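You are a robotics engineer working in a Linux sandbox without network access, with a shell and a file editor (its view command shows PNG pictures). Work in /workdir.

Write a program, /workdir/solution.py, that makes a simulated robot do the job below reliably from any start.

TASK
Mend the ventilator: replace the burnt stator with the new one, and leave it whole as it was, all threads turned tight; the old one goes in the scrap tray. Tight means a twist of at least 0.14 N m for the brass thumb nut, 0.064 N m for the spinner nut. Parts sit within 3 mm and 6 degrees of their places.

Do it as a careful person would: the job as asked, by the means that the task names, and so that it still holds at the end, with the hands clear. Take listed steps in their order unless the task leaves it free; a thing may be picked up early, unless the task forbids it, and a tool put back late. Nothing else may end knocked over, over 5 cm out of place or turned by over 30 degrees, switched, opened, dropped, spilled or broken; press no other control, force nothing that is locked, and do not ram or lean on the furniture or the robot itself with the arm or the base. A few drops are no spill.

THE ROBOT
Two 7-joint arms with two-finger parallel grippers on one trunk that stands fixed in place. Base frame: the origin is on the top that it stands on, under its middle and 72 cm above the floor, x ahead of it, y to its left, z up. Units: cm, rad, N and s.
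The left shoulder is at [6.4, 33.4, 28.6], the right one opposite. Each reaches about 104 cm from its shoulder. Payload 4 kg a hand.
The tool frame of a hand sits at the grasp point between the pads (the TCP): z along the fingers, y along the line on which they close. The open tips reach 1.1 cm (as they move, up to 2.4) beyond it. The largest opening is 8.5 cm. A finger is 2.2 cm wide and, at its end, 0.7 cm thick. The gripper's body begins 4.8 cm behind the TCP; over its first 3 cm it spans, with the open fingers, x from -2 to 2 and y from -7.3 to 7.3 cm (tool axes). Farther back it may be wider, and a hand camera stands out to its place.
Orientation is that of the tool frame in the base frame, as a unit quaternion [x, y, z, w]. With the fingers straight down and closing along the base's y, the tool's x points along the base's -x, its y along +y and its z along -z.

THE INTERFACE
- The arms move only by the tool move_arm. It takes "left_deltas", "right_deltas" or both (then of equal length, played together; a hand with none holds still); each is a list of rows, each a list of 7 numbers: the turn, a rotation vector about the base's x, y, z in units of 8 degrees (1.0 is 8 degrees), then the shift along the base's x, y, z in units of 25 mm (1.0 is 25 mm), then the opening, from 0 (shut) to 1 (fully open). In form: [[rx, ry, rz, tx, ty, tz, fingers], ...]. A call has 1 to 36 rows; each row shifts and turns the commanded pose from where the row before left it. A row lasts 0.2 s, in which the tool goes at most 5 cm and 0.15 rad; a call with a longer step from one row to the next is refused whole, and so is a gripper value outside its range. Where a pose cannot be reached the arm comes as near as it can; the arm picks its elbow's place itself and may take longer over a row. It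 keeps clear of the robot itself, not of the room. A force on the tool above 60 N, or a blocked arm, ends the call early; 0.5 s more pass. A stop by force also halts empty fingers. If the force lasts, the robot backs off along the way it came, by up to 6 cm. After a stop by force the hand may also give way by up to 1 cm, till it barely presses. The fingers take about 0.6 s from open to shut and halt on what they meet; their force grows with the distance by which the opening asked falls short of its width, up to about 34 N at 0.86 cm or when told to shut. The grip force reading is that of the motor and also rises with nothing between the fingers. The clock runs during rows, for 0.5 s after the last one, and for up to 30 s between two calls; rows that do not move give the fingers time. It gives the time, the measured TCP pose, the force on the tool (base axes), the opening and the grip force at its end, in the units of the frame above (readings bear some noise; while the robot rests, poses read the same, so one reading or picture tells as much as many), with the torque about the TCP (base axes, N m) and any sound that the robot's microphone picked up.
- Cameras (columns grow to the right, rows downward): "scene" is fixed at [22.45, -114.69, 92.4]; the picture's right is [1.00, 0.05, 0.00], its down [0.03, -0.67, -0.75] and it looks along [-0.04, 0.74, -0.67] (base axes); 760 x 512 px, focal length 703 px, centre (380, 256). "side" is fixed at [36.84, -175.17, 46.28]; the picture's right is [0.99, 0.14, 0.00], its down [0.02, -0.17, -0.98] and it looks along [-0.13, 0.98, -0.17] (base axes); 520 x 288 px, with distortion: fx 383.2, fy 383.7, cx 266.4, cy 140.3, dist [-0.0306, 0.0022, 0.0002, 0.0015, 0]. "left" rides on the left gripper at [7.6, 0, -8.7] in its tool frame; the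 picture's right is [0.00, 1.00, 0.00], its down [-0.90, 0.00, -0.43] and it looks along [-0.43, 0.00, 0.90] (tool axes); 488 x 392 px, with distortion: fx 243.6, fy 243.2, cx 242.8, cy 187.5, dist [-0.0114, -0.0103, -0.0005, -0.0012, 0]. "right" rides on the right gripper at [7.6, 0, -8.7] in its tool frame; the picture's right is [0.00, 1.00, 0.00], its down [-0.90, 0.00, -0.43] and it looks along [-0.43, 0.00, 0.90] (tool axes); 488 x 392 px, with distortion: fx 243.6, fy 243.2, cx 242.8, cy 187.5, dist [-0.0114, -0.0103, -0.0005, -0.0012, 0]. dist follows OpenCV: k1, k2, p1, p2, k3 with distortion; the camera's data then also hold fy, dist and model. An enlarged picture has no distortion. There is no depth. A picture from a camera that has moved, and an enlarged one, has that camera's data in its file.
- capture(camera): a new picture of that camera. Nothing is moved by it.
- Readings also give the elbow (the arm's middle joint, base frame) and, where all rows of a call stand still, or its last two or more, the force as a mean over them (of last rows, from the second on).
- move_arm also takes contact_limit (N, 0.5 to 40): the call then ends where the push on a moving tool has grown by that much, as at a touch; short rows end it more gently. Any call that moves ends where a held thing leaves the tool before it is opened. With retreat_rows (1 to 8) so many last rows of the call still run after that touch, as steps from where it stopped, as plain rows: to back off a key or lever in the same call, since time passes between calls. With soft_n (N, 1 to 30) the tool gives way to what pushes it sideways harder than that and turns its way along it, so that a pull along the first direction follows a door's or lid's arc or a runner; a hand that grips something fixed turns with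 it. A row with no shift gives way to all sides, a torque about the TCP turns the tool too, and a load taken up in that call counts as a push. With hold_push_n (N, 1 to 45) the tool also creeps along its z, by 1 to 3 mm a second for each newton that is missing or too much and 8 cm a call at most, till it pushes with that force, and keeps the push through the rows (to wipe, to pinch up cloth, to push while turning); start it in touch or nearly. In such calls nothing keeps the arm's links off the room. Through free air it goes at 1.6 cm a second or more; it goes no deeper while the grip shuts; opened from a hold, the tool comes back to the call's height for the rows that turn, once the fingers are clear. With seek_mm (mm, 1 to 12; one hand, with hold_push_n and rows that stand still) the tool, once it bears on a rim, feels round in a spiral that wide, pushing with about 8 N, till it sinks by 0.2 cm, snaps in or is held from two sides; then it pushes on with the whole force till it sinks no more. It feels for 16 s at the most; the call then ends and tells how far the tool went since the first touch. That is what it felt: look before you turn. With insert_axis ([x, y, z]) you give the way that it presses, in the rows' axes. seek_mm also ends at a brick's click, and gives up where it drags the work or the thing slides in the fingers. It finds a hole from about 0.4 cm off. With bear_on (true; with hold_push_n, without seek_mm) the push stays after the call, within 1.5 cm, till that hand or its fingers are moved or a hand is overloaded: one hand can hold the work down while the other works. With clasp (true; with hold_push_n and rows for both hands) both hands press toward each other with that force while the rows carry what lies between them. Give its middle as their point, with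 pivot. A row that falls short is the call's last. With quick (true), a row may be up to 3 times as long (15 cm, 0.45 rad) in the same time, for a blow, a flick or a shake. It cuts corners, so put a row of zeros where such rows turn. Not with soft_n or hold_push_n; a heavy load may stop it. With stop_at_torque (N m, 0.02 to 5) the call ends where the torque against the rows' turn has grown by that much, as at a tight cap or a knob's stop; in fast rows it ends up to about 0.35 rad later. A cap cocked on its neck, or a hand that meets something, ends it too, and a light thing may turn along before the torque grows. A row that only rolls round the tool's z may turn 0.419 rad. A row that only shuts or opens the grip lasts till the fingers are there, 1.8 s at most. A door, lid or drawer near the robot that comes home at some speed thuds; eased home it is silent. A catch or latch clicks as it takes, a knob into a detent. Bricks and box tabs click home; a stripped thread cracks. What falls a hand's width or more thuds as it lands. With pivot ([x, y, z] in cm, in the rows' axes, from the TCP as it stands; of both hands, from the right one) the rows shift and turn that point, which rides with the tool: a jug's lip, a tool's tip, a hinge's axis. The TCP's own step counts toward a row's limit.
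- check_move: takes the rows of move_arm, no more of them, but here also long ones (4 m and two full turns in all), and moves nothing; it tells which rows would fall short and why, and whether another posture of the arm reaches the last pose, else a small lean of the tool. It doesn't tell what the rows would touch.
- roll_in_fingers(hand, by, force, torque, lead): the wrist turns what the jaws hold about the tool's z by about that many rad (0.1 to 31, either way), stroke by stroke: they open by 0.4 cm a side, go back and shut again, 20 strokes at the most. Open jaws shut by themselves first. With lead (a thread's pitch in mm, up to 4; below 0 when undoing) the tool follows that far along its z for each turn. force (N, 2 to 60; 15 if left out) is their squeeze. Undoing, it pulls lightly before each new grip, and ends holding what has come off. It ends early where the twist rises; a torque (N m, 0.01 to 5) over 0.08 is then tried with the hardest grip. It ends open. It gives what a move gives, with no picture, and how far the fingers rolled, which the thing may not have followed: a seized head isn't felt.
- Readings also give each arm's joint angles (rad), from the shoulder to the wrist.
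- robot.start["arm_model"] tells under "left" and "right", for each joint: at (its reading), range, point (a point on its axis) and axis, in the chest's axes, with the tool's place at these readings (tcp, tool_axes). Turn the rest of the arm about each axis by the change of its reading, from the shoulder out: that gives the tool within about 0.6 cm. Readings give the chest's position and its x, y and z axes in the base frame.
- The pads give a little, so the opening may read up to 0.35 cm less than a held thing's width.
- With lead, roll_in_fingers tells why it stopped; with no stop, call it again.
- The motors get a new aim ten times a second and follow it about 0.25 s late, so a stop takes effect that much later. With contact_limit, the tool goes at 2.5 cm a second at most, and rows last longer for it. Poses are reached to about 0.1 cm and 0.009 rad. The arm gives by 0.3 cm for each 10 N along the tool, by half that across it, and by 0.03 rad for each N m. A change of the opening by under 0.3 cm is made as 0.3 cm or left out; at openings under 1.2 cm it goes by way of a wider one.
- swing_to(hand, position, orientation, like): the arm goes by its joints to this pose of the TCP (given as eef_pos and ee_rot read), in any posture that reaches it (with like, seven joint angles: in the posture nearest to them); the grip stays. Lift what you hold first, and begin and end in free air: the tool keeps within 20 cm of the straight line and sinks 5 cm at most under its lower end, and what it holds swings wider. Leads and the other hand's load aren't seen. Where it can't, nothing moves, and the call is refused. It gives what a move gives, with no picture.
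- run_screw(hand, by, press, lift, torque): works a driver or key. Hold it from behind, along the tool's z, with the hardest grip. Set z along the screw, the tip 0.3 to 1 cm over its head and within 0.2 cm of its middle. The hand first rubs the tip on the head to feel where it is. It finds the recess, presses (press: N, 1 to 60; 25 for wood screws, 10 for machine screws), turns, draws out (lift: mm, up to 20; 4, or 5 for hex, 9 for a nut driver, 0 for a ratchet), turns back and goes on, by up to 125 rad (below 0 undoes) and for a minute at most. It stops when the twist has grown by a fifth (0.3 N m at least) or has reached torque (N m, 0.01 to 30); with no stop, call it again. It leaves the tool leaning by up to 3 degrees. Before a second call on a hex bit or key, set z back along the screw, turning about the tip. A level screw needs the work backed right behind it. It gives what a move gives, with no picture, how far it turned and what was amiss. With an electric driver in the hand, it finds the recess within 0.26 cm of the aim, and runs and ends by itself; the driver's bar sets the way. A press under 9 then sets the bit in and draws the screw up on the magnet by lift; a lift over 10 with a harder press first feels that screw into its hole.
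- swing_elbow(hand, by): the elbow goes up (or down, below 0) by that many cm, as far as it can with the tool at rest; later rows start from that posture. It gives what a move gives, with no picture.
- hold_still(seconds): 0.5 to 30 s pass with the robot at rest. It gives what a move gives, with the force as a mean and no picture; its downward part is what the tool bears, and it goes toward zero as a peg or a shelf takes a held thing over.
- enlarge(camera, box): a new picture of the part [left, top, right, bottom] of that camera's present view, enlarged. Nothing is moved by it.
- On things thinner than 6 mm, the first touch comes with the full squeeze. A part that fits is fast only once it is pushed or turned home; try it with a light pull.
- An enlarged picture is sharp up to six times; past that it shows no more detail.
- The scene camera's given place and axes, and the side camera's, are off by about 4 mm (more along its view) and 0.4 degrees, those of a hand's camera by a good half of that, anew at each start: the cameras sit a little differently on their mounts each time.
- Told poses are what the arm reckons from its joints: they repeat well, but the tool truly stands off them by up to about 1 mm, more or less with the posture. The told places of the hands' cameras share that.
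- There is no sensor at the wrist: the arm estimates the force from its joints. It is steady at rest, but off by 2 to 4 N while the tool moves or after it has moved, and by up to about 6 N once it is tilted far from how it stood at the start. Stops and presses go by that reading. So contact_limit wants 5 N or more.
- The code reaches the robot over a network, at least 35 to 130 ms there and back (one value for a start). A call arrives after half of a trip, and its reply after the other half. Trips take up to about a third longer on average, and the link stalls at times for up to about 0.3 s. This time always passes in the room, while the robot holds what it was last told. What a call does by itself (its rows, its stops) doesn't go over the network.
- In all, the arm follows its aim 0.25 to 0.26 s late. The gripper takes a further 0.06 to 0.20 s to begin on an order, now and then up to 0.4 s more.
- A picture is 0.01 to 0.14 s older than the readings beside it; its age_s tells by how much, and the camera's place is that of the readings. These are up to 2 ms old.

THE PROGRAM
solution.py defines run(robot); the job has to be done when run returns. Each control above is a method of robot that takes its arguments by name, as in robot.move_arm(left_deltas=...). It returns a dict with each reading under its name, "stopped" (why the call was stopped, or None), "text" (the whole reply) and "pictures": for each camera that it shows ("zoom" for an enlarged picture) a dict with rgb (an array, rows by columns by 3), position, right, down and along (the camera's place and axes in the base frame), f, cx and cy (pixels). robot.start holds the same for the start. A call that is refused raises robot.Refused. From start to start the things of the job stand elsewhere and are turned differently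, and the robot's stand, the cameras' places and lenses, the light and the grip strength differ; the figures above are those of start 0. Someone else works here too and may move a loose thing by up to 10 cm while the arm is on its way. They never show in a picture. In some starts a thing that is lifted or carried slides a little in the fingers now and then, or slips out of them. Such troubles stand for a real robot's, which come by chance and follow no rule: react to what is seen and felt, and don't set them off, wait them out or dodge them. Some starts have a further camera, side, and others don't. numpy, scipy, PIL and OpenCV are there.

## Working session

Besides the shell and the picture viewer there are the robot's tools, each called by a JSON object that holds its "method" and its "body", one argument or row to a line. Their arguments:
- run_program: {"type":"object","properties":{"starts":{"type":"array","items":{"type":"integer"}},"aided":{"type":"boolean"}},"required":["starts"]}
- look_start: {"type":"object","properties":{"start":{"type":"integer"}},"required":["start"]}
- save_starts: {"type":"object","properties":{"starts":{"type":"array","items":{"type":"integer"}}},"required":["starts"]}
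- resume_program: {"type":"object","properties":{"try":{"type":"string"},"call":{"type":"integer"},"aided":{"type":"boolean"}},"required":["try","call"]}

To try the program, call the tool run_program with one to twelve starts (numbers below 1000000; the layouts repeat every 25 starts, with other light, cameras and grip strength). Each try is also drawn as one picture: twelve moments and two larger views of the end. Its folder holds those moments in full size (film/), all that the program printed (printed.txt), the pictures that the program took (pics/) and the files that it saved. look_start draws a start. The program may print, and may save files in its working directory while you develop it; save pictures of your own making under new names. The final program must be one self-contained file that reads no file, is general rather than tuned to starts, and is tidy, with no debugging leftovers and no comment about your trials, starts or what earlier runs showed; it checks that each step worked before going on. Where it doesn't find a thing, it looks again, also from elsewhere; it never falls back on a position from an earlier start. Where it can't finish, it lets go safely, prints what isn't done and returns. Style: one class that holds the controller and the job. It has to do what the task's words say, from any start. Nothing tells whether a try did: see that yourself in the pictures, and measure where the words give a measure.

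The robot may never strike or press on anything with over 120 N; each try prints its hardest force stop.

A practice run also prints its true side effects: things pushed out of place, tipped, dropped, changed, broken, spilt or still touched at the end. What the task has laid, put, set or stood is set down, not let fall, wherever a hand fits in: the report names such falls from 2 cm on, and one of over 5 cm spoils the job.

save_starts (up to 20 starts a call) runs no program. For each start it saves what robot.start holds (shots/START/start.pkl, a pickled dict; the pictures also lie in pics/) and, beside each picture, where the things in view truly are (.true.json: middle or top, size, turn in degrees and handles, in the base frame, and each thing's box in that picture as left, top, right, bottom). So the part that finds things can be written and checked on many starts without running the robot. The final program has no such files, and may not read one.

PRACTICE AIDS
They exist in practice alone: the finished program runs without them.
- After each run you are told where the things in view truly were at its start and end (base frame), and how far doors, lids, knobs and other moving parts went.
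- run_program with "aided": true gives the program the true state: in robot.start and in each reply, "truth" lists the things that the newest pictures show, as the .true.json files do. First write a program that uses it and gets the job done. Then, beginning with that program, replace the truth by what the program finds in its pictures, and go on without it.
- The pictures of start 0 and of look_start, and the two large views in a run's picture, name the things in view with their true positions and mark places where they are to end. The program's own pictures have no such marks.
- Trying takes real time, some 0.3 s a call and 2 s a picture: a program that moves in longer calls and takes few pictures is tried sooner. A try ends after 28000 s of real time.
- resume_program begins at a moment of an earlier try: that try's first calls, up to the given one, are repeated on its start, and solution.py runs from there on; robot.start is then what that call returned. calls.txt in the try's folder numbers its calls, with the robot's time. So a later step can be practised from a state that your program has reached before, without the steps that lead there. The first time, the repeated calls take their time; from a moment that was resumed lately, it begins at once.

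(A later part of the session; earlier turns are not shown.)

```bash
cd /workdir && cat src/30_move.py src/40_see.py
```

```text
    # ------------------------------------------------------------------ motion

    @staticmethod
    def between(start, end, stride=4.0, sweep=8.4):
        """Evenly spaced poses on the straight way from one pose to another, without the first."""
        shift = end[0] - start[0]
        twist = Rotation.from_matrix(end[1] @ start[1].T).as_rotvec()
        count = int(max(1, np.ceil(np.linalg.norm(shift) / stride),
                        np.ceil(np.degrees(np.linalg.norm(twist)) / sweep)))
        return [(start[0] + shift * part, Rotation.from_rotvec(twist * part).as_matrix() @ start[1])
                for part in np.arange(1, count + 1) / count]

    def rows(self, hand, steps):
        """(place, turn, gap) steps as the argument that move_arm takes."""
        rows, (place, turn) = [], self.arm[hand].aim
        for new_place, new_turn, gap in steps:
            twist = Rotation.from_matrix(new_turn @ turn.T).as_rotvec(degrees=True)
            rows.append(np.r_[twist / 8, (new_place - place) / 2.5, np.clip(gap / self.FULL_GAP, 0, 1)].round(7).tolist())
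            place, turn = new_place, new_turn
        return {hand + "_deltas": rows}

    def play(self, hand, steps, **options):
        """Run (place, turn, gap) steps. Returns whether all of them were done."""
        arm = self.arm[hand]
        for first in range(0, len(steps), 36):
            start, chunk = arm.aim, steps[first:first + 36]
            self.now = self.robot.move_arm(**self.rows(hand, chunk), **options)
            arm.aim, arm.gap = chunk[-1][:2], chunk[-1][2]
            cut_short = bool(self.now["stopped"]) or "out of reach" in self.now["text"]
            if cut_short:
                arm.aim = self.stopped_at(hand, start[0], arm.aim[0])
            self.check_hold(hand)
            if cut_short:
                return False
        return True

    def stopped_at(self, hand, start, end):
        """The commanded pose after a call that ended early: on its line, as far as the tool got."""
        place, turn = self.pose(hand)
        way = (end - start) / max(np.linalg.norm(end - start), 1e-9)
        on_line = start + way * ((place - start) @ way)
        aimed = self.arm[hand].aim[1]
        if np.linalg.norm(on_line - place) > 0.3 or Rotation.from_matrix(aimed @ turn.T).magnitude() > 0.03:
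            return place, turn
        return on_line, aimed

    def check_hold(self, hand):
        """When the fingers have closed on the place where the part was, open them, rise and raise Slipped."""
        held = self.arm[hand].held
        if held and self.now[hand + "_finger_gap"] < held.width - 0.7:
            self.release(hand)
            self.lose(held.name)
            self.things[held.name][0][2] = 0.0
            self.grip(hand, self.opening(held.width))
            self.shift(hand, 6.0 * self.UP, stride=1.5)
            raise self.Slipped(held.name)

    def lose(self, name):
        """Note that a part has to be looked for and may have to be righted."""
        self.built.discard(name)
        self.lost = [other for other in self.lost if other != name] + [name]

    def release(self, hand):
        """Book the held part as standing where the hand has it now."""
        arm = self.arm[hand]
        place, turn = self.compose(self.pose(hand), arm.held.pose)
        self.things[arm.held.name] = place, self.spin(self.yaw((place, turn)))
        arm.held = None

    def glide(self, hand, *poses, gap=None, stride=4.0, **options):
        """Straight moves through these poses."""
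        arm = self.arm[hand]
        gap = arm.gap if gap is None else gap
        steps, start = [], arm.aim
        for end in poses:
            steps += [(*pose, gap) for pose in self.between(start, end, stride)]
            start = end
        return self.play(hand, steps, **options)

    def shift(self, hand, by, **options):
        place, turn = self.arm[hand].aim
        return self.glide(hand, (place + by, turn), **options)

    def settle(self, hand, pose):
        """Creep onto a pose until the readings agree with it."""
        for _ in range(3):
            error = pose[0] - self.pose(hand)[0]
            if np.linalg.norm(error[:2]) < 0.045 or np.linalg.norm(error) > 0.4:
                break
            self.shift(hand, 0.8 * error)

    def grip(self, hand, gap):
        """Drive the fingers to an opening and return the opening that they reach."""
        self.play(hand, [(*self.arm[hand].aim, gap)])
        return self.now[hand + "_finger_gap"]

    def sweep(self, hand, start, end):
        """The postures on the way from one to another when all joints turn evenly."""
        fine = np.linspace(start, end, 12)
        length = np.linalg.norm(np.diff(self.chain(hand, fine)[0], axis=0), axis=1).sum()
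        return np.linspace(start, end, 2 + int(max(length / 2.0, np.abs(end - start).max() / 0.12)))

    def waypoints(self, hand, goal):
        """The present and the goal's posture, then some passed lately, some near both and some out in the open."""
        arm = self.arm[hand]
        ends = [self.solve(hand, arm.aim[0][None], arm.aim[1][None], self.joints(hand)[None])[0],
                self.postures(hand, goal[0][None], goal[1][None])[0]]
        nodes = ends + arm.trail[-5:]
        shifts = np.array([(0, 0, 5), (0, 0, 10), (0, 0, 17), (6, 0, 8), (12, 0, 16),
                           (3, 7, 10), (3, -7, 10), (14, 10, 18), (14, -10, 18)])
        hubs = np.array(list(product((28, 42), np.arange(-15, 60, 18) * arm.side, (32,))))
        for (place, turn), q in zip((arm.aim, goal), ends):
            near = self.solve(hand, place + shifts, np.tile(turn, (len(shifts), 1, 1)), np.tile(q, (len(shifts), 1)))
            far = self.postures(hand, hubs, np.tile(turn, (len(hubs), 1, 1)))
            nodes += [found[reached & (self.spare(hand, found) > 0.15)] for found, reached in (near, far)]
        return np.vstack(nodes)

    def route(self, hand, goal, gap, failed, margin):
        """The legs, as postures, of the shortest clear way to a pose; none where there is no way."""
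        nodes = self.waypoints(hand, goal)
        room = self.clearance(hand, nodes, gap)
        usable = (room > 0.5) | (np.arange(len(nodes)) < 2)
        nodes, room = nodes[usable], room[usable]
        places = self.chain(hand, nodes)[0]
        cost = 6.0 + np.linalg.norm(places[:, None] - places, axis=2) + 8 * np.abs(nodes[:, None] - nodes).max(2)
        if self.arm[hand].held:
            cost += 3.0 * np.maximum(places[:, 0] - self.front + 6.0, 0) + np.maximum(places[:, 2] - 20.0, 0)
        for leg in failed:
            cost[np.ix_(*(np.abs(nodes - end).max(1) < 0.35 for end in leg[[0, -1]]))] = 0.0
        legs = {}
        while room[1] > -0.4:
            before = dijkstra(cost, indices=0, return_predecessors=True)[1]
            if before[1] < 0:
                break
            stops = [1]
            while stops[0]:
                stops.insert(0, before[stops[0]])
            pairs = list(zip(stops, stops[1:]))
            for a, b in (pair for pair in pairs if pair not in legs):
                leg = self.sweep(hand, nodes[a], nodes[b])
                ramp = 0.1 * np.arange(len(leg)) - 0.3
                needed = np.minimum(margin, np.minimum(room[a] + ramp, room[b] + ramp[::-1]))
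                if (self.clearance(hand, leg, gap) < needed).any():
                    cost[a, b] = 0.0
                    break
                legs[a, b] = leg
            else:
                return [legs[pair] for pair in pairs]
        return []

    def follow(self, hand, leg, gap, goal=None):
        """Lead the tool along the poses of these postures, in stretches that keep the elbow up."""
        poses = list(zip(*self.chain(hand, leg[1:])[:2]))
        poses = (poses[:-1] + [goal or poses[-1]])[::-1][::1 if self.arm[hand].held else 2][::-1]
        count = min(len(poses), 1 + int(max(np.ptp(leg[:, 0]) / 0.9, len(poses) / 36)))
        for stretch in np.array_split(np.arange(len(poses)), count):
            stretch = [poses[index] for index in stretch]
            if not (self.reaches(hand, stretch) and self.glide(hand, *stretch, gap=gap, stride=4.9)):
                return False
            self.raise_elbow(hand)
        self.arm[hand].trail.append(leg[[0, -1]])
        return True

    def reaches(self, hand, poses):
        """Ask the robot whether straight moves through these poses are within its reach."""
        steps = [(*pose, self.arm[hand].gap) for pose in poses]
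        return "fall short" not in self.robot.check_move(**self.rows(hand, steps))["text"]

    def travel(self, hand, goal, gap=None):
        """Go through free air to a pose, in the posture that suits it."""
        arm, failed = self.arm[hand], []
        gap = arm.gap if gap is None else gap
        self.raise_elbow(hand)
        for attempt in range(7):
            narrow = min(gap, arm.gap)
            width = self.now[hand + "_finger_gap"] if arm.held else narrow
            legs = self.route(hand, goal, width, failed, 1.3) or self.route(hand, goal, width, failed, 0.5)
            for leg in legs:
                if not self.follow(hand, leg, narrow, goal if leg is legs[-1] else None):
                    failed.append(leg)
                    break
            else:
                if legs:
                    if gap != narrow:
                        self.grip(hand, gap)
                    return
            if (attempt == 3 or not legs) and not self.unwind(hand):
                break
        arm.barred.append(goal)
        raise self.Blocked("the %s arm has no clear way" % hand)

    def unwind(self, hand):
        """Get out of an awkward posture by a swing in the open. Returns whether the posture changed."""
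        arm = self.arm[hand]
        if np.abs(self.postures(hand, arm.aim[0][None], arm.aim[1][None])[0] - self.joints(hand)).max() < 0.6:
            return False
        place, turn = arm.aim
        ways = [(np.r_[place[:2], max(place[2], 32.0)], turn), (np.array([max(place[0], 40.0), place[1], 34.0]), turn)]
        return self.reaches(hand, ways) and self.glide(hand, *ways) and self.swing(hand)

    def swing(self, hand):
        """Change to the usual posture for the present pose, which lies in the open. Returns whether it was done."""
        arm = self.arm[hand]
        like = self.postures(hand, arm.aim[0][None], arm.aim[1][None])[0][0]
        try:
            self.now = self.robot.swing_to(hand=hand, position=arm.aim[0].tolist(), like=like.tolist(),
                                           orientation=Rotation.from_matrix(arm.aim[1]).as_quat().tolist())
        except self.robot.Refused:
            return False
        arm.aim = self.pose(hand)
        self.check_hold(hand)
        return True

    def raise_elbow(self, hand):
        """Bring the elbow back up when it has wandered sideways."""
        if abs(np.sin(self.joints(hand)[1:3]).prod()) > 0.14:
            self.now = self.robot.swing_elbow(hand=hand, by=25.0)
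            self.check_hold(hand)

    def rest(self, hand):
        """Take an empty hand out to its side, clear of the bench and of the other arm."""
        arm = self.arm[hand]
        if np.linalg.norm(arm.aim[0] - arm.home[0]) > 1.0:
            self.travel(hand, arm.home, self.FULL_GAP)
            if np.abs(self.spheres(hand) - arm.resting).max() > 3.0:
                self.swing(hand)

    # ------------------------------------------------------------------ pictures

    def view(self, picture, hand=None, mount=None):
        """A picture with its camera, corrected for how a hand's camera sits on its mount."""
        axes = Rotation.from_matrix(np.stack([picture["right"], picture["down"], picture["along"]], 1)).as_matrix()
        if mount is None:
            mount = self.arm[hand].mount if hand else np.zeros(6)
        return SimpleNamespace(
            picture=picture, hand=hand, rgb=picture["rgb"], eye=picture["position"] + axes @ mount[:3],
            axes=axes @ Rotation.from_rotvec(mount[3:], degrees=True).as_matrix(),
            f=np.array([picture["f"], picture.get("fy", picture["f"])]),
            centre=np.array([picture["cx"], picture["cy"]]) - 0.5, dist=picture.get("dist"), slopes={})

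    @staticmethod
    def distort(view, flat):
        if view.dist is None:
            return flat
        k1, k2, p1, p2, k3 = view.dist
        x, y = np.moveaxis(np.clip(flat, -1.5, 1.5), -1, 0)
        r2 = x * x + y * y
        scale = 1 + r2 * (k1 + r2 * (k2 + r2 * k3))
        return np.stack([x * scale + 2 * p1 * x * y + p2 * (r2 + 2 * x * x),
                         y * scale + 2 * p2 * x * y + p1 * (r2 + 2 * y * y)], -1)

    @classmethod
    def project(cls, view, points):
        local = (np.asarray(points, float) - view.eye) @ view.axes
        return view.centre + view.f * cls.distort(view, local[..., :2] / np.maximum(local[..., 2:], 1e-3))

    @classmethod
    def land(cls, view, pixels, height):
        """Where the rays through these pixels meet the level plane at a height."""
        flat = seen = (pixels - view.centre) / view.f
        for _ in range(5):
            flat = flat + seen - cls.distort(view, flat)
        rays = np.concatenate([flat, np.ones_like(flat[..., :1])], -1) @ view.axes.T
        return view.eye + rays * (height - view.eye[2]) / rays[..., 2:]

    @staticmethod
    def sample(image, pixels):
        """Values of an image at a two-dimensional array of pixels; zero outside it."""
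        pixels = np.clip(pixels, -9, 9999).astype(np.float32)
        return cv2.remap(image, pixels[..., 0], pixels[..., 1], cv2.INTER_LINEAR)

    @staticmethod
    def grid(low, high, step, height=0.0):
        x, y = np.meshgrid(*(np.arange(a, b, step) for a, b in zip(low[:2], high[:2])), indexing="ij")
        return np.stack([x, y, np.full_like(x, height, dtype=float)], -1)

    def pause(self, hand):
        """Let the arm come to rest."""
        self.now = self.robot.hold_still(seconds=0.5)
        self.check_hold(hand)

    def snap(self, hand):
        self.pause(hand)
        return self.view(self.robot.capture(camera=hand)["pictures"][hand], hand)

    def zoom(self, hand, middle, radius):
        """An enlarged picture of what lies within a radius of a point."""
        self.pause(hand)
        start = self.robot.start
        lens = self.view(start["pictures"][hand], hand)
        then = np.array(start[hand + "_eef_pos"]), Rotation.from_quat(start[hand + "_ee_rot"]).as_matrix()
        point = self.compose(then, self.compose(self.invert(self.pose(hand)), (middle, np.eye(3))))[0]
        size = np.array(lens.rgb.shape[1::-1])
        half = size * np.clip(radius * lens.f[0] / np.linalg.norm(point - lens.eye) / size[1], 1 / 12, 1 / 2)
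        pixel = np.clip(self.project(lens, point), half, size - half)
        box = np.r_[pixel - half, pixel + half].round().astype(int).tolist()
        return self.view(self.robot.enlarge(camera=hand, box=box)["pictures"]["zoom"], hand)

    @staticmethod
    def tints(view):
        """Per pixel: log ratios red over green and green over blue, and log brightness."""
        light = np.log(cv2.GaussianBlur(view.rgb.astype(np.float32), (0, 0), 1.0) + 8)
        return light[..., 0] - light[..., 1], light[..., 1] - light[..., 2], light.mean(2)

    def bench_mask(self, view):
        """The pixels that show the bare, yellow bench."""
        red, yellow, _ = self.tints(view)
        likely = (yellow > 0.38) & (red > -0.02) & (red < 0.32)
        if likely.mean() < 0.02:
            return np.zeros(red.shape, np.float32)
        near = (np.abs(red - np.median(red[likely])) < 0.065) & (np.abs(yellow - np.median(yellow[likely])) < 0.17)
        return ndimage.binary_opening(ndimage.binary_closing(near, iterations=2), iterations=2).astype(np.float32)

    def calibrate(self, hand, views):
        """Find the camera's true seat on the hand: all its pictures must agree on the bench's grain."""
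        step = 0.14
        ground = self.grid(self.BENCH_LOW, self.BENCH_HIGH, step)
        plans, matches = [], []
        for view in views:
            pixels, light = self.project(view, ground), self.tints(view)[2]
            bare = self.sample(self.bench_mask(view), pixels) > 0.99
            flat = self.sample(light, pixels)
            grain = np.clip(128 + 600 * (flat - cv2.GaussianBlur(flat, (0, 0), 5)), 0, 255).astype(np.uint8)
            close = np.linalg.norm(ground - view.eye, axis=2) < 1.5 * view.eye[2]
            plans.append((view, grain, ndimage.binary_erosion(bare & close, iterations=12)))
        for (one, grain, bare), (two, other_grain, other_bare) in combinations(plans, 2):
            marks = cv2.goodFeaturesToTrack(grain, 120, 0.03, 10, mask=(bare & other_bare).astype(np.uint8), blockSize=9)
            if marks is None:
                continue
            moved, _, _ = cv2.calcOpticalFlowPyrLK(grain, other_grain, marks, None, winSize=(19, 19), maxLevel=1)
            back, _, _ = cv2.calcOpticalFlowPyrLK(other_grain, grain, moved, None, winSize=(19, 19), maxLevel=1)
            good = np.linalg.norm(back - marks, axis=2)[:, 0] < 0.4
            spots = [ground[0, 0] + np.c_[found[good, 0, ::-1] * step, np.zeros(good.sum())] for found in (marks, moved)]
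            matches.append([(view.picture, self.project(view, spot)) for view, spot in zip((one, two), spots)])

        def misfit(mount):
            ends = [[self.land(self.view(picture, mount=mount), pixels, 0.0) for picture, pixels in pair] for pair in matches]
            return np.concatenate([((a - b)[:, :2] / 0.05).ravel() for a, b in ends] + [mount / 0.3])

        mount = self.arm[hand].mount
        for scale in (6.0, 1.0):
            mount = least_squares(misfit, mount, loss="cauchy", f_scale=scale).x
        self.arm[hand].mount = mount
        return int((np.abs(misfit(mount)[:-6]) < 2).sum() / 2)
```

```bash
cd /workdir && cat src/45_fit.py src/47_find.py
```

```text
    # ------------------------------------------------------------------ matching shapes to pictures

    @staticmethod
    @cache
    def rim(radius, half_x=0.0, half_y=0.0):
        """Evenly spaced points round a rounded rectangle, and the directions in which it runs there."""
        angles = np.radians(np.arange(2.5, 365, 5.0))
        path = np.exp(1j * angles) * radius + np.sign(np.cos(angles)) * half_x + 1j * np.sign(np.sin(angles)) * half_y
        run = np.r_[0.0, np.cumsum(np.abs(np.diff(path)))]
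        at = np.linspace(0, run[-1], int(min(12 + 3 * run[-1], 64)), endpoint=False) + 0.01
        here, ahead = np.interp(at, run, path), np.interp(at + 0.01, run, path)
        return [np.c_[z.real, z.imag, np.zeros(len(z))] for z in (here, (ahead - here) / np.abs(ahead - here))]

    def contours(self, shape, pose, eye):
        """Points on the edges of a shape that an eye can see, with the edges' directions, in the shape's frame."""
        eye, found, solids = pose[1].T @ (eye - pose[0]), [], []
        for x, y, radius, bottom, top, *halves in self.SHAPES[shape]:
            points, ways = self.rim(radius, *halves)
            points = points + [x, y, 0]
            slant = (ways[:, 1] * (eye[0] - points[:, 0]) - ways[:, 0] * (eye[1] - points[:, 1])) / np.linalg.norm(eye)
            facing, knurled = slant > 0, (slant > 0.7) & (shape in self.THREADS and radius > 1.0)
            if bottom is not None and top > bottom:
                solids.append(((x, y), halves or 0.0, radius, bottom, top))
                for level, open_to_eye in ((top, eye[2] > top), (bottom, eye[2] < bottom)):
                    found.append(np.hstack([points + level * self.UP, ways])[facing | open_to_eye])
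                for corner in points[knurled | (facing != np.roll(facing, 1))]:
                    found += [[*corner[:2], level, *self.UP] for level in np.arange(bottom + 0.2, top, 0.25)]
            elif (eye[2] > top) == (bottom is not None):
                found.append(np.hstack([points + top * self.UP, ways]))
        if shape == "spinner":
            middle, radius = self.DOME[0] * self.UP, self.DOME[1]
            found[0] = found[0][((found[0][:, :3] - middle) * (eye - found[0][:, :3])).sum(1) > 0]
            toward = Rotation.align_vectors(eye - middle, self.UP)[0].as_matrix()
            points, ways = self.rim(radius)
            points = middle + (points + self.UP * radius ** 2 / np.linalg.norm(eye - middle)) @ toward.T
            found.append(np.hstack([points, ways @ toward.T])[points[:, 2] > solids[0][-1]])
        found = np.vstack(found)
        rays = found[:, None, :3] + np.arange(0.2, 3.0, 0.3)[:, None] * eye / np.linalg.norm(eye)
        hidden = np.zeros(len(found), bool)
        for centre, halves, radius, bottom, top in solids if len(solids) > 1 else ():
            inside = np.linalg.norm(np.maximum(np.abs(rays[..., :2] - centre) - halves, 0), axis=2) < radius - 0.1
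            hidden |= (inside & (rays[..., 2] > bottom + 0.05) & (rays[..., 2] < top - 0.05)).any(1)
        return found[~hidden].reshape(-1, 2, 3).transpose(1, 0, 2)

    @staticmethod
    def slopes(view, blur):
        """Per pixel: the products xx, xy and yy of the colour gradient, scaled so that clear edges peak near one."""
        if blur not in view.slopes:
            light = cv2.GaussianBlur(np.sqrt(view.rgb.astype(np.float32)), (0, 0), blur)
            light += 1.5 * (light - light.mean(2, keepdims=True))
            x, y = cv2.Sobel(light, -1, 1, 0), cv2.Sobel(light, -1, 0, 1)
            products = np.stack([(x * x).sum(2), (x * y).sum(2), (y * y).sum(2)], -1)
            steep = np.sqrt(products[..., 0] + products[..., 2])
            peak = cv2.dilate(steep, np.ones((1 + 2 * int(1.5 * blur + 1),) * 2, np.uint8))
            view.slopes[blur] = products / (peak + 1.5 * np.median(steep) + 0.01)[..., None] ** 2
        return view.slopes[blur]

    def agreement(self, view, contours, places, turn, blur):
        """For each place: how well these contours lie on the picture's edges, blurred by so many cm; from 0 to 1."""
        blur *= view.f[0] / np.linalg.norm(view.eye - places.mean(0))
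        slopes = self.slopes(view, 1.15 ** max(0, round(np.log(blur) / np.log(1.15))))
        points = places[:, None] + contours[0] @ turn.T
        pixels, middle = self.project(view, points), points[len(points) // 2]
        x, y = (self.project(view, middle + 0.02 * contours[1] @ turn.T) - pixels[len(points) // 2]).T
        xx, xy, yy = np.moveaxis(self.sample(slopes, pixels), -1, 0)
        along = np.maximum(xx * x * x + 2 * xy * x * y + yy * y * y, 0) / (x * x + y * y + 1e-12)
        return np.maximum(np.sqrt(np.maximum(xx + yy - along, 0)) - np.sqrt(along), 0).mean(1)

    def extent(self, shape):
        """A shape's greatest radius, and the point on its axis about which it is turned while it is fitted."""
        radius = max(edge[2] + np.hypot(*edge[:2]) + max(edge[5:], default=0) for edge in self.SHAPES[shape])
        return radius, self.UP * (self.PARTS[shape].height / 2 if shape in self.PARTS else 0.0)

    def scan(self, views, shape, middle, turns, shifts, blur):
        """For each rotation of a shape the pose with the best of these shifts of its middle; the best first."""
        tries, pivot = [], self.extent(shape)[1]
        for turn in turns:
            place = middle - turn @ pivot
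            contours = [self.contours(shape, (place, turn), view.eye) for view in views]
            scores = np.mean([self.agreement(view, edges, place + shifts, turn, blur) for view, edges in zip(views, contours)], axis=0)
            tries.append((self.merit(scores.max(), contours), (place + shifts[scores.argmax()], turn)))
        return [pose for _, pose in sorted(tries, key=lambda item: -item[0])]

    @staticmethod
    def merit(agreement, contours):
        """Of two poses that agree equally well, the one that explains more edges is the likelier."""
        return (agreement - 0.15) * np.sqrt(sum(edges.shape[1] for edges in contours))

    def polish(self, views, shape, pose, moves, blurs):
        """The best pose nearby and its agreement; moves: the steps, as shift and rotation vector, that it may take."""
        def moved(change):
            turn = Rotation.from_rotvec(change @ moves[:, 3:]).as_matrix() @ pose[1]
            return pose[0] + change @ moves[:, :3] + (pose[1] - turn) @ pivot, turn

        def misfit(change):
            place, turn = moved(change)
            return -np.mean([self.agreement(view, edges, place[None], turn, blur) for view, edges in zip(views, contours)])

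        pivot = self.extent(shape)[1]
        options = dict(xatol=0.02, fatol=1e-3, initial_simplex=0.6 * np.eye(len(moves) + 1, len(moves), -1))
        for blur in blurs:
            contours = [self.contours(shape, pose, view.eye) for view in views]
            result = minimize(misfit, np.zeros(len(moves)), method="Nelder-Mead", options=options)
            pose = moved(result.x)
        return pose, -result.fun

    def fit(self, views, shape, pose, spans, frame=np.eye(3)):
        """The pose near a given one in which a shape fits the pictures best, and how well it does.

        spans: how far it may lie off along the x, y and z of frame, in yaw and in pitch.
        """
        spans, (radius, pivot) = np.r_[spans, np.zeros(5 - len(spans))], self.extent(shape)
        pixel = min(np.linalg.norm(view.eye - pose[0]) / view.f[0] for view in views)
        step = max(2.5 * pixel, spans[:3].max() / 20)
        steps = step * np.array([1, 1, 3, 1.5 / radius, 3 / radius])
        counts = np.r_[spans[:3], np.radians(spans[3:])] // steps
        ranges = [np.arange(-count, count + 1) * unit for count, unit in zip(counts, steps)]
        turns = [Rotation.from_rotvec(frame @ [0, pitch, yaw]).as_matrix() @ pose[1] for yaw, pitch in product(*ranges[3:])]
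        shifts = np.array(list(product(*ranges[:3]))) @ frame.T
        best = self.scan(views, shape, pose[0] + pose[1] @ pivot, turns, shifts, 0.7 * step)[0]
        moves = np.kron(np.eye(2), frame.T)[[0, 1, 2, 5, 4]] * steps[:, None]
        return self.polish(views, shape, best, moves[spans > 0], (0.7 * step, 1.3 * pixel))

    def fit_freely(self, views, kind, middle):
        """The pose of a part that lies anyhow with its middle near a point, and how well it fits the pictures."""
        part, radius = self.PARTS[kind], self.extent(kind)[0]
        step, turns = 0.17 * radius, []
        rolls = np.arange(0, part.period, 15.0) if kind in ("stator", "shell") else [0.0]
        for tilt in np.arange(0, part.tilts + 1, 15.0):
            sides = np.linspace(0, 360, max(1, round(24 * np.sin(np.radians(tilt)))), endpoint=False)
            turns += [Rotation.from_euler("ZYZ", (side, tilt, roll), degrees=True).as_matrix() for side, roll in product(sides, rolls)]
        reach = range(-15, 16) if kind == "impeller" else range(-3, 4)
        shifts = np.array(list(product(reach, reach, 2.5 * np.arange(-5, 6)))) * step
        fits, pixel = [], np.linalg.norm(views[0].eye - middle) / views[0].f[0]
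        for pose in self.scan(views, kind, middle, turns, shifts, 0.6 * step):
            if all(pose[1][:, 2] @ other[1][:, 2] < 0.9 for other, _ in fits):
                moves = np.kron(np.diag([step, step / radius]), pose[1].T)[:5 if len(rolls) == 1 else 6]
                fits.append(self.polish(views, kind, pose, moves, (0.6 * step, 0.3 * step, 1.3 * pixel)))
                if len(fits) == (6 if part.radius > 2.0 else 24):
                    break
        return max(fits, key=lambda fit: self.merit(fit[1], [self.contours(kind, fit[0], view.eye) for view in views]))

    # ------------------------------------------------------------------ recognising things

    def looks(self, name):
        return self.LOOKS.get(name) or self.LOOKS[self.kind(name)]

    def coloured(self, view, name):
        """The pixels that have a thing's colour."""
        looks, (red, yellow, light) = self.looks(name), self.tints(view)
        fits = (np.abs(np.dstack([red, yellow]) - self.arm[view.hand].tint - looks.tint) < looks.leeway).all(2)
        return (fits & (looks.shade * (light - 4.55) >= -0.15)).astype(np.float32)

    def share(self, view, name, pose):
        """How much of a thing at this pose shows its colour, or a glint."""
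        looks = self.looks(name)
        points = [self.heading(angle) * radius + self.UP * looks.level
                  for angle in range(0, 360, 15) for radius in np.linspace(*looks.ring, 5)[1:]]
        shown = np.maximum(self.coloured(view, name), view.rgb[..., :2].min(2) > 245)
        return self.sample(shown, self.project(view, [pose[0] + points @ pose[1].T])).mean()

    def blobs(self, views, name, heights):
        """Places at these heights where the pictures have a thing's colour in its size, with a rating, the best first."""
        looks = self.looks(name)
        step, shown = looks.beyond / 12, [self.coloured(view, name) for view in views]
        radii = np.hypot(*np.mgrid[-16:17, -16:17]) * step
        on, off = (radii >= looks.ring[0]) & (radii <= looks.ring[1]), np.abs(radii / step - 14) < 2
        eye = np.mean([view.eye for view in views], axis=0)
        low, high = np.maximum(self.BENCH_LOW, eye[:2] - 1.4 * eye[2]), np.minimum(self.BENCH_HIGH, eye[:2] + 1.4 * eye[2])
        levels, ratings = [self.grid(low, high, step, height) for height in heights], []
        for places in levels:
            seen = np.mean([self.sample(mask, self.project(view, places)) for view, mask in zip(views, shown)], axis=0)
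            rating = cv2.GaussianBlur(cv2.filter2D(seen.astype(np.float32), -1, on / on.sum() - off / off.sum()), (0, 0), 1.5)
            ratings.append(rating * (np.linalg.norm(places - eye, axis=2) < 1.7 * (eye[2] - places[..., 2])))
        level, rating = np.argmax(ratings, axis=0), np.max(ratings, axis=0)
        peaks = np.argwhere((rating > 0.2) & (rating == ndimage.maximum_filter(rating, 19)))
        return sorted(((rating[i, j], levels[level[i, j]][i, j].tolist()) for i, j in peaks), reverse=True)

    def blade_yaw(self, views, place, near, sector=(0, 360)):
        """The impeller's yaw, as the one of its three likenesses that is nearest to a given yaw."""
        angles = np.arange(*sector, 2.0)
        rings = [[place + radius * self.heading(angle) + 1.2 * self.UP for angle in angles] for radius in (4, 5, 6, 7)]
        teal = sum(self.sample(self.coloured(view, "impeller"), self.project(view, rings)).sum(0) for view in views)
        blade = np.degrees(np.angle(teal @ np.exp(3j * np.radians(angles)))) / 3
        return near + self.wrap(blade - 96.4 - near, 120)

    def tray_view(self, view):
        """The picture reduced to tray and bench, so that nothing in front of them adds an edge."""
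        red = self.coloured(view, "tray")
        nearest = ndimage.distance_transform_edt(red + self.bench_mask(view) == 0, return_indices=True)[1]
        return self.view(dict(view.picture, rgb=np.dstack([50 + 100 * red[tuple(nearest)]] * 3)), view.hand)

    def tray_as_booked(self, view):
        """Whether the picture has the tray's colour, and no bench, inside its booked rim, and none of that colour round it."""
        place, turn = self.things["tray"]
        points = self.grid((-10.5, -10.5), (11, 11), 0.5, 2.5)
        pixels, out = self.project(view, place + points @ turn.T), np.abs(points[..., :2]).max(2)
        red, bench = self.sample(self.coloured(view, "tray"), pixels), self.sample(self.bench_mask(view), pixels)
        return red[out < 6.2].mean() > 0.08 and bench[out < 6.2].mean() < 0.015 and red[out > 8.2].mean() < 0.015

    def recognise(self, view, name, pose, reach, twist):
        """The pose of a thing that a close look shows near the given one, or None."""
        kind = self.kind(name)
        spans = (reach, reach, 0, twist if kind in ("stator", "shell", "tray") else 0)
        found, agreement = self.fit([self.tray_view(view) if kind == "tray" else view], kind, pose, spans)
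        sure = self.looks(name).sure
        if agreement > sure and (self.share(view, name, found) > 0.15 or name in self.built and agreement > 1.25 * sure):
            return found
        return None

    def inspect(self, hand, name, pose=None):
        """Take a close look at a thing where it is booked, or roughly at a pose, and book it. Returns whether it is there."""
        looks, rough = self.looks(name), pose is not None
        pose = pose or self.things[name]
        view = self.zoom(hand, pose[0] + self.UP * (3.0 if name == "impeller" else looks.level), looks.field)
        twist = (90 if name == "shell" else 45) if rough else 10
        found = self.recognise(view, name, pose, min(0.4 * looks.field + 0.2, 3.0), twist)
        if found is None:
            return False
        self.things[name] = found
        self.built.discard(name)
        if name in self.seats and np.linalg.norm(found[0] - self.entry(name)) < 0.9:
            self.built.add(name)
        if name == "impeller" or name == "spinner" and name in self.built:
            place, yaw = self.things["impeller"][0], self.yaw(self.things["impeller"])
            self.things["impeller"] = place, self.spin(self.blade_yaw([self.snap(hand)], place, yaw))
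        return True

    def support(self, place):
        """The height of the surface at a place: the base's top, the tray's floor or the bench."""
        for name, halves, height in (("base", (6.5, 7.5), self.BASE_TOP), ("tray", (6.2, 6.2), self.TRAY_FLOOR)):
            if name in self.things and (np.abs((place - self.things[name][0]) @ self.things[name][1])[:2] < halves).all():
                return height
        return 0.0

    def guesses(self, views, name, heights):
        """The likeliest places of a thing's colour at these heights, leaving out its twin."""
        kind = self.kind(name)
        twins = [pose[0] for other, pose in self.things.items() if other != name and self.kind(other) == kind]
        places = [np.array(place) for _, place in self.blobs(views, name, heights)]
        return [place for place in places if place[0] < self.front + 1.0
                and all(np.linalg.norm((place - twin)[:2]) > 1.0 + self.PARTS[kind].radius / 2 for twin in twins)][:3]

    def sight(self, view, name):
        """Look closely at whatever may be a thing upright on the bench in the picture just taken. Returns whether it is found."""
        turn = self.things[name][1] if name in self.things else np.eye(3)
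        return any(self.inspect(view.hand, name, (place * [1, 1, 0], turn))
                   for place in self.guesses([view], name, [self.looks(name).level]))

    def inspect_held(self, hand):
        """See how the part sits in the fingers. Returns whether it is still held as it was taken."""
        held = self.arm[hand].held
        kind, looks, pose = self.kind(held.name), self.looks(held.name), self.compose(self.pose(hand), held.pose)
        view = self.zoom(hand, pose[0] + self.UP * 0.7 * self.part(held.name).height, looks.field - 0.5)
        frame, twist = self.spin(self.hand_yaw(hand)), 4 if kind in ("stator", "shell") else 0
        found, agreement = self.fit([view], kind, pose, (0.9, 0.15, 0.9, twist, 0 if kind == "spinner" else 12), frame)
        if agreement < 0.85 * looks.sure:
            return False
        sunk, tilt = pose[0][2] - found[0][2], np.degrees(Rotation.from_matrix(found[1] @ pose[1].T).as_rotvec() @ frame[:, 1])
        if abs(sunk) < 0.3 and abs(tilt) < 3.0:
            found, tilt = self.fit([view], kind, pose, (0.9, 0.15, 0, twist), frame)[0], 0.0
        held.pose = self.compose(self.invert(self.pose(hand)), found)
        return sunk < 0.6 and abs(tilt) < 4.0

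    def inspect_seat(self, hand, name):
        """Measure the studs or the shaft that a part is to go on."""
        kind, (place, turn) = self.kind(name), self.seats[name]
        shape, height, field = {"stator": ("studs", 7.0, 6.4), "shell": ("studs", 7.0, 6.4), "nut": ("stud", 8.5, 2.2),
                                "spinner": ("impeller", 13.8, 3.0)}.get(kind, ("shaft", 13.0, 2.2))
        view = self.zoom(hand, np.r_[place[:2], height], field)
        pose = np.r_[place[:2], self.part("impeller").seat if shape == "impeller" else 0.0], turn
        found, agreement = self.fit([view], shape, pose, (0.5, 0.5, 0, 4 if shape == "studs" else 0))
        if agreement > 0.3:
            self.seats[name] = np.r_[found[0][:2], place[2]], found[1]
```

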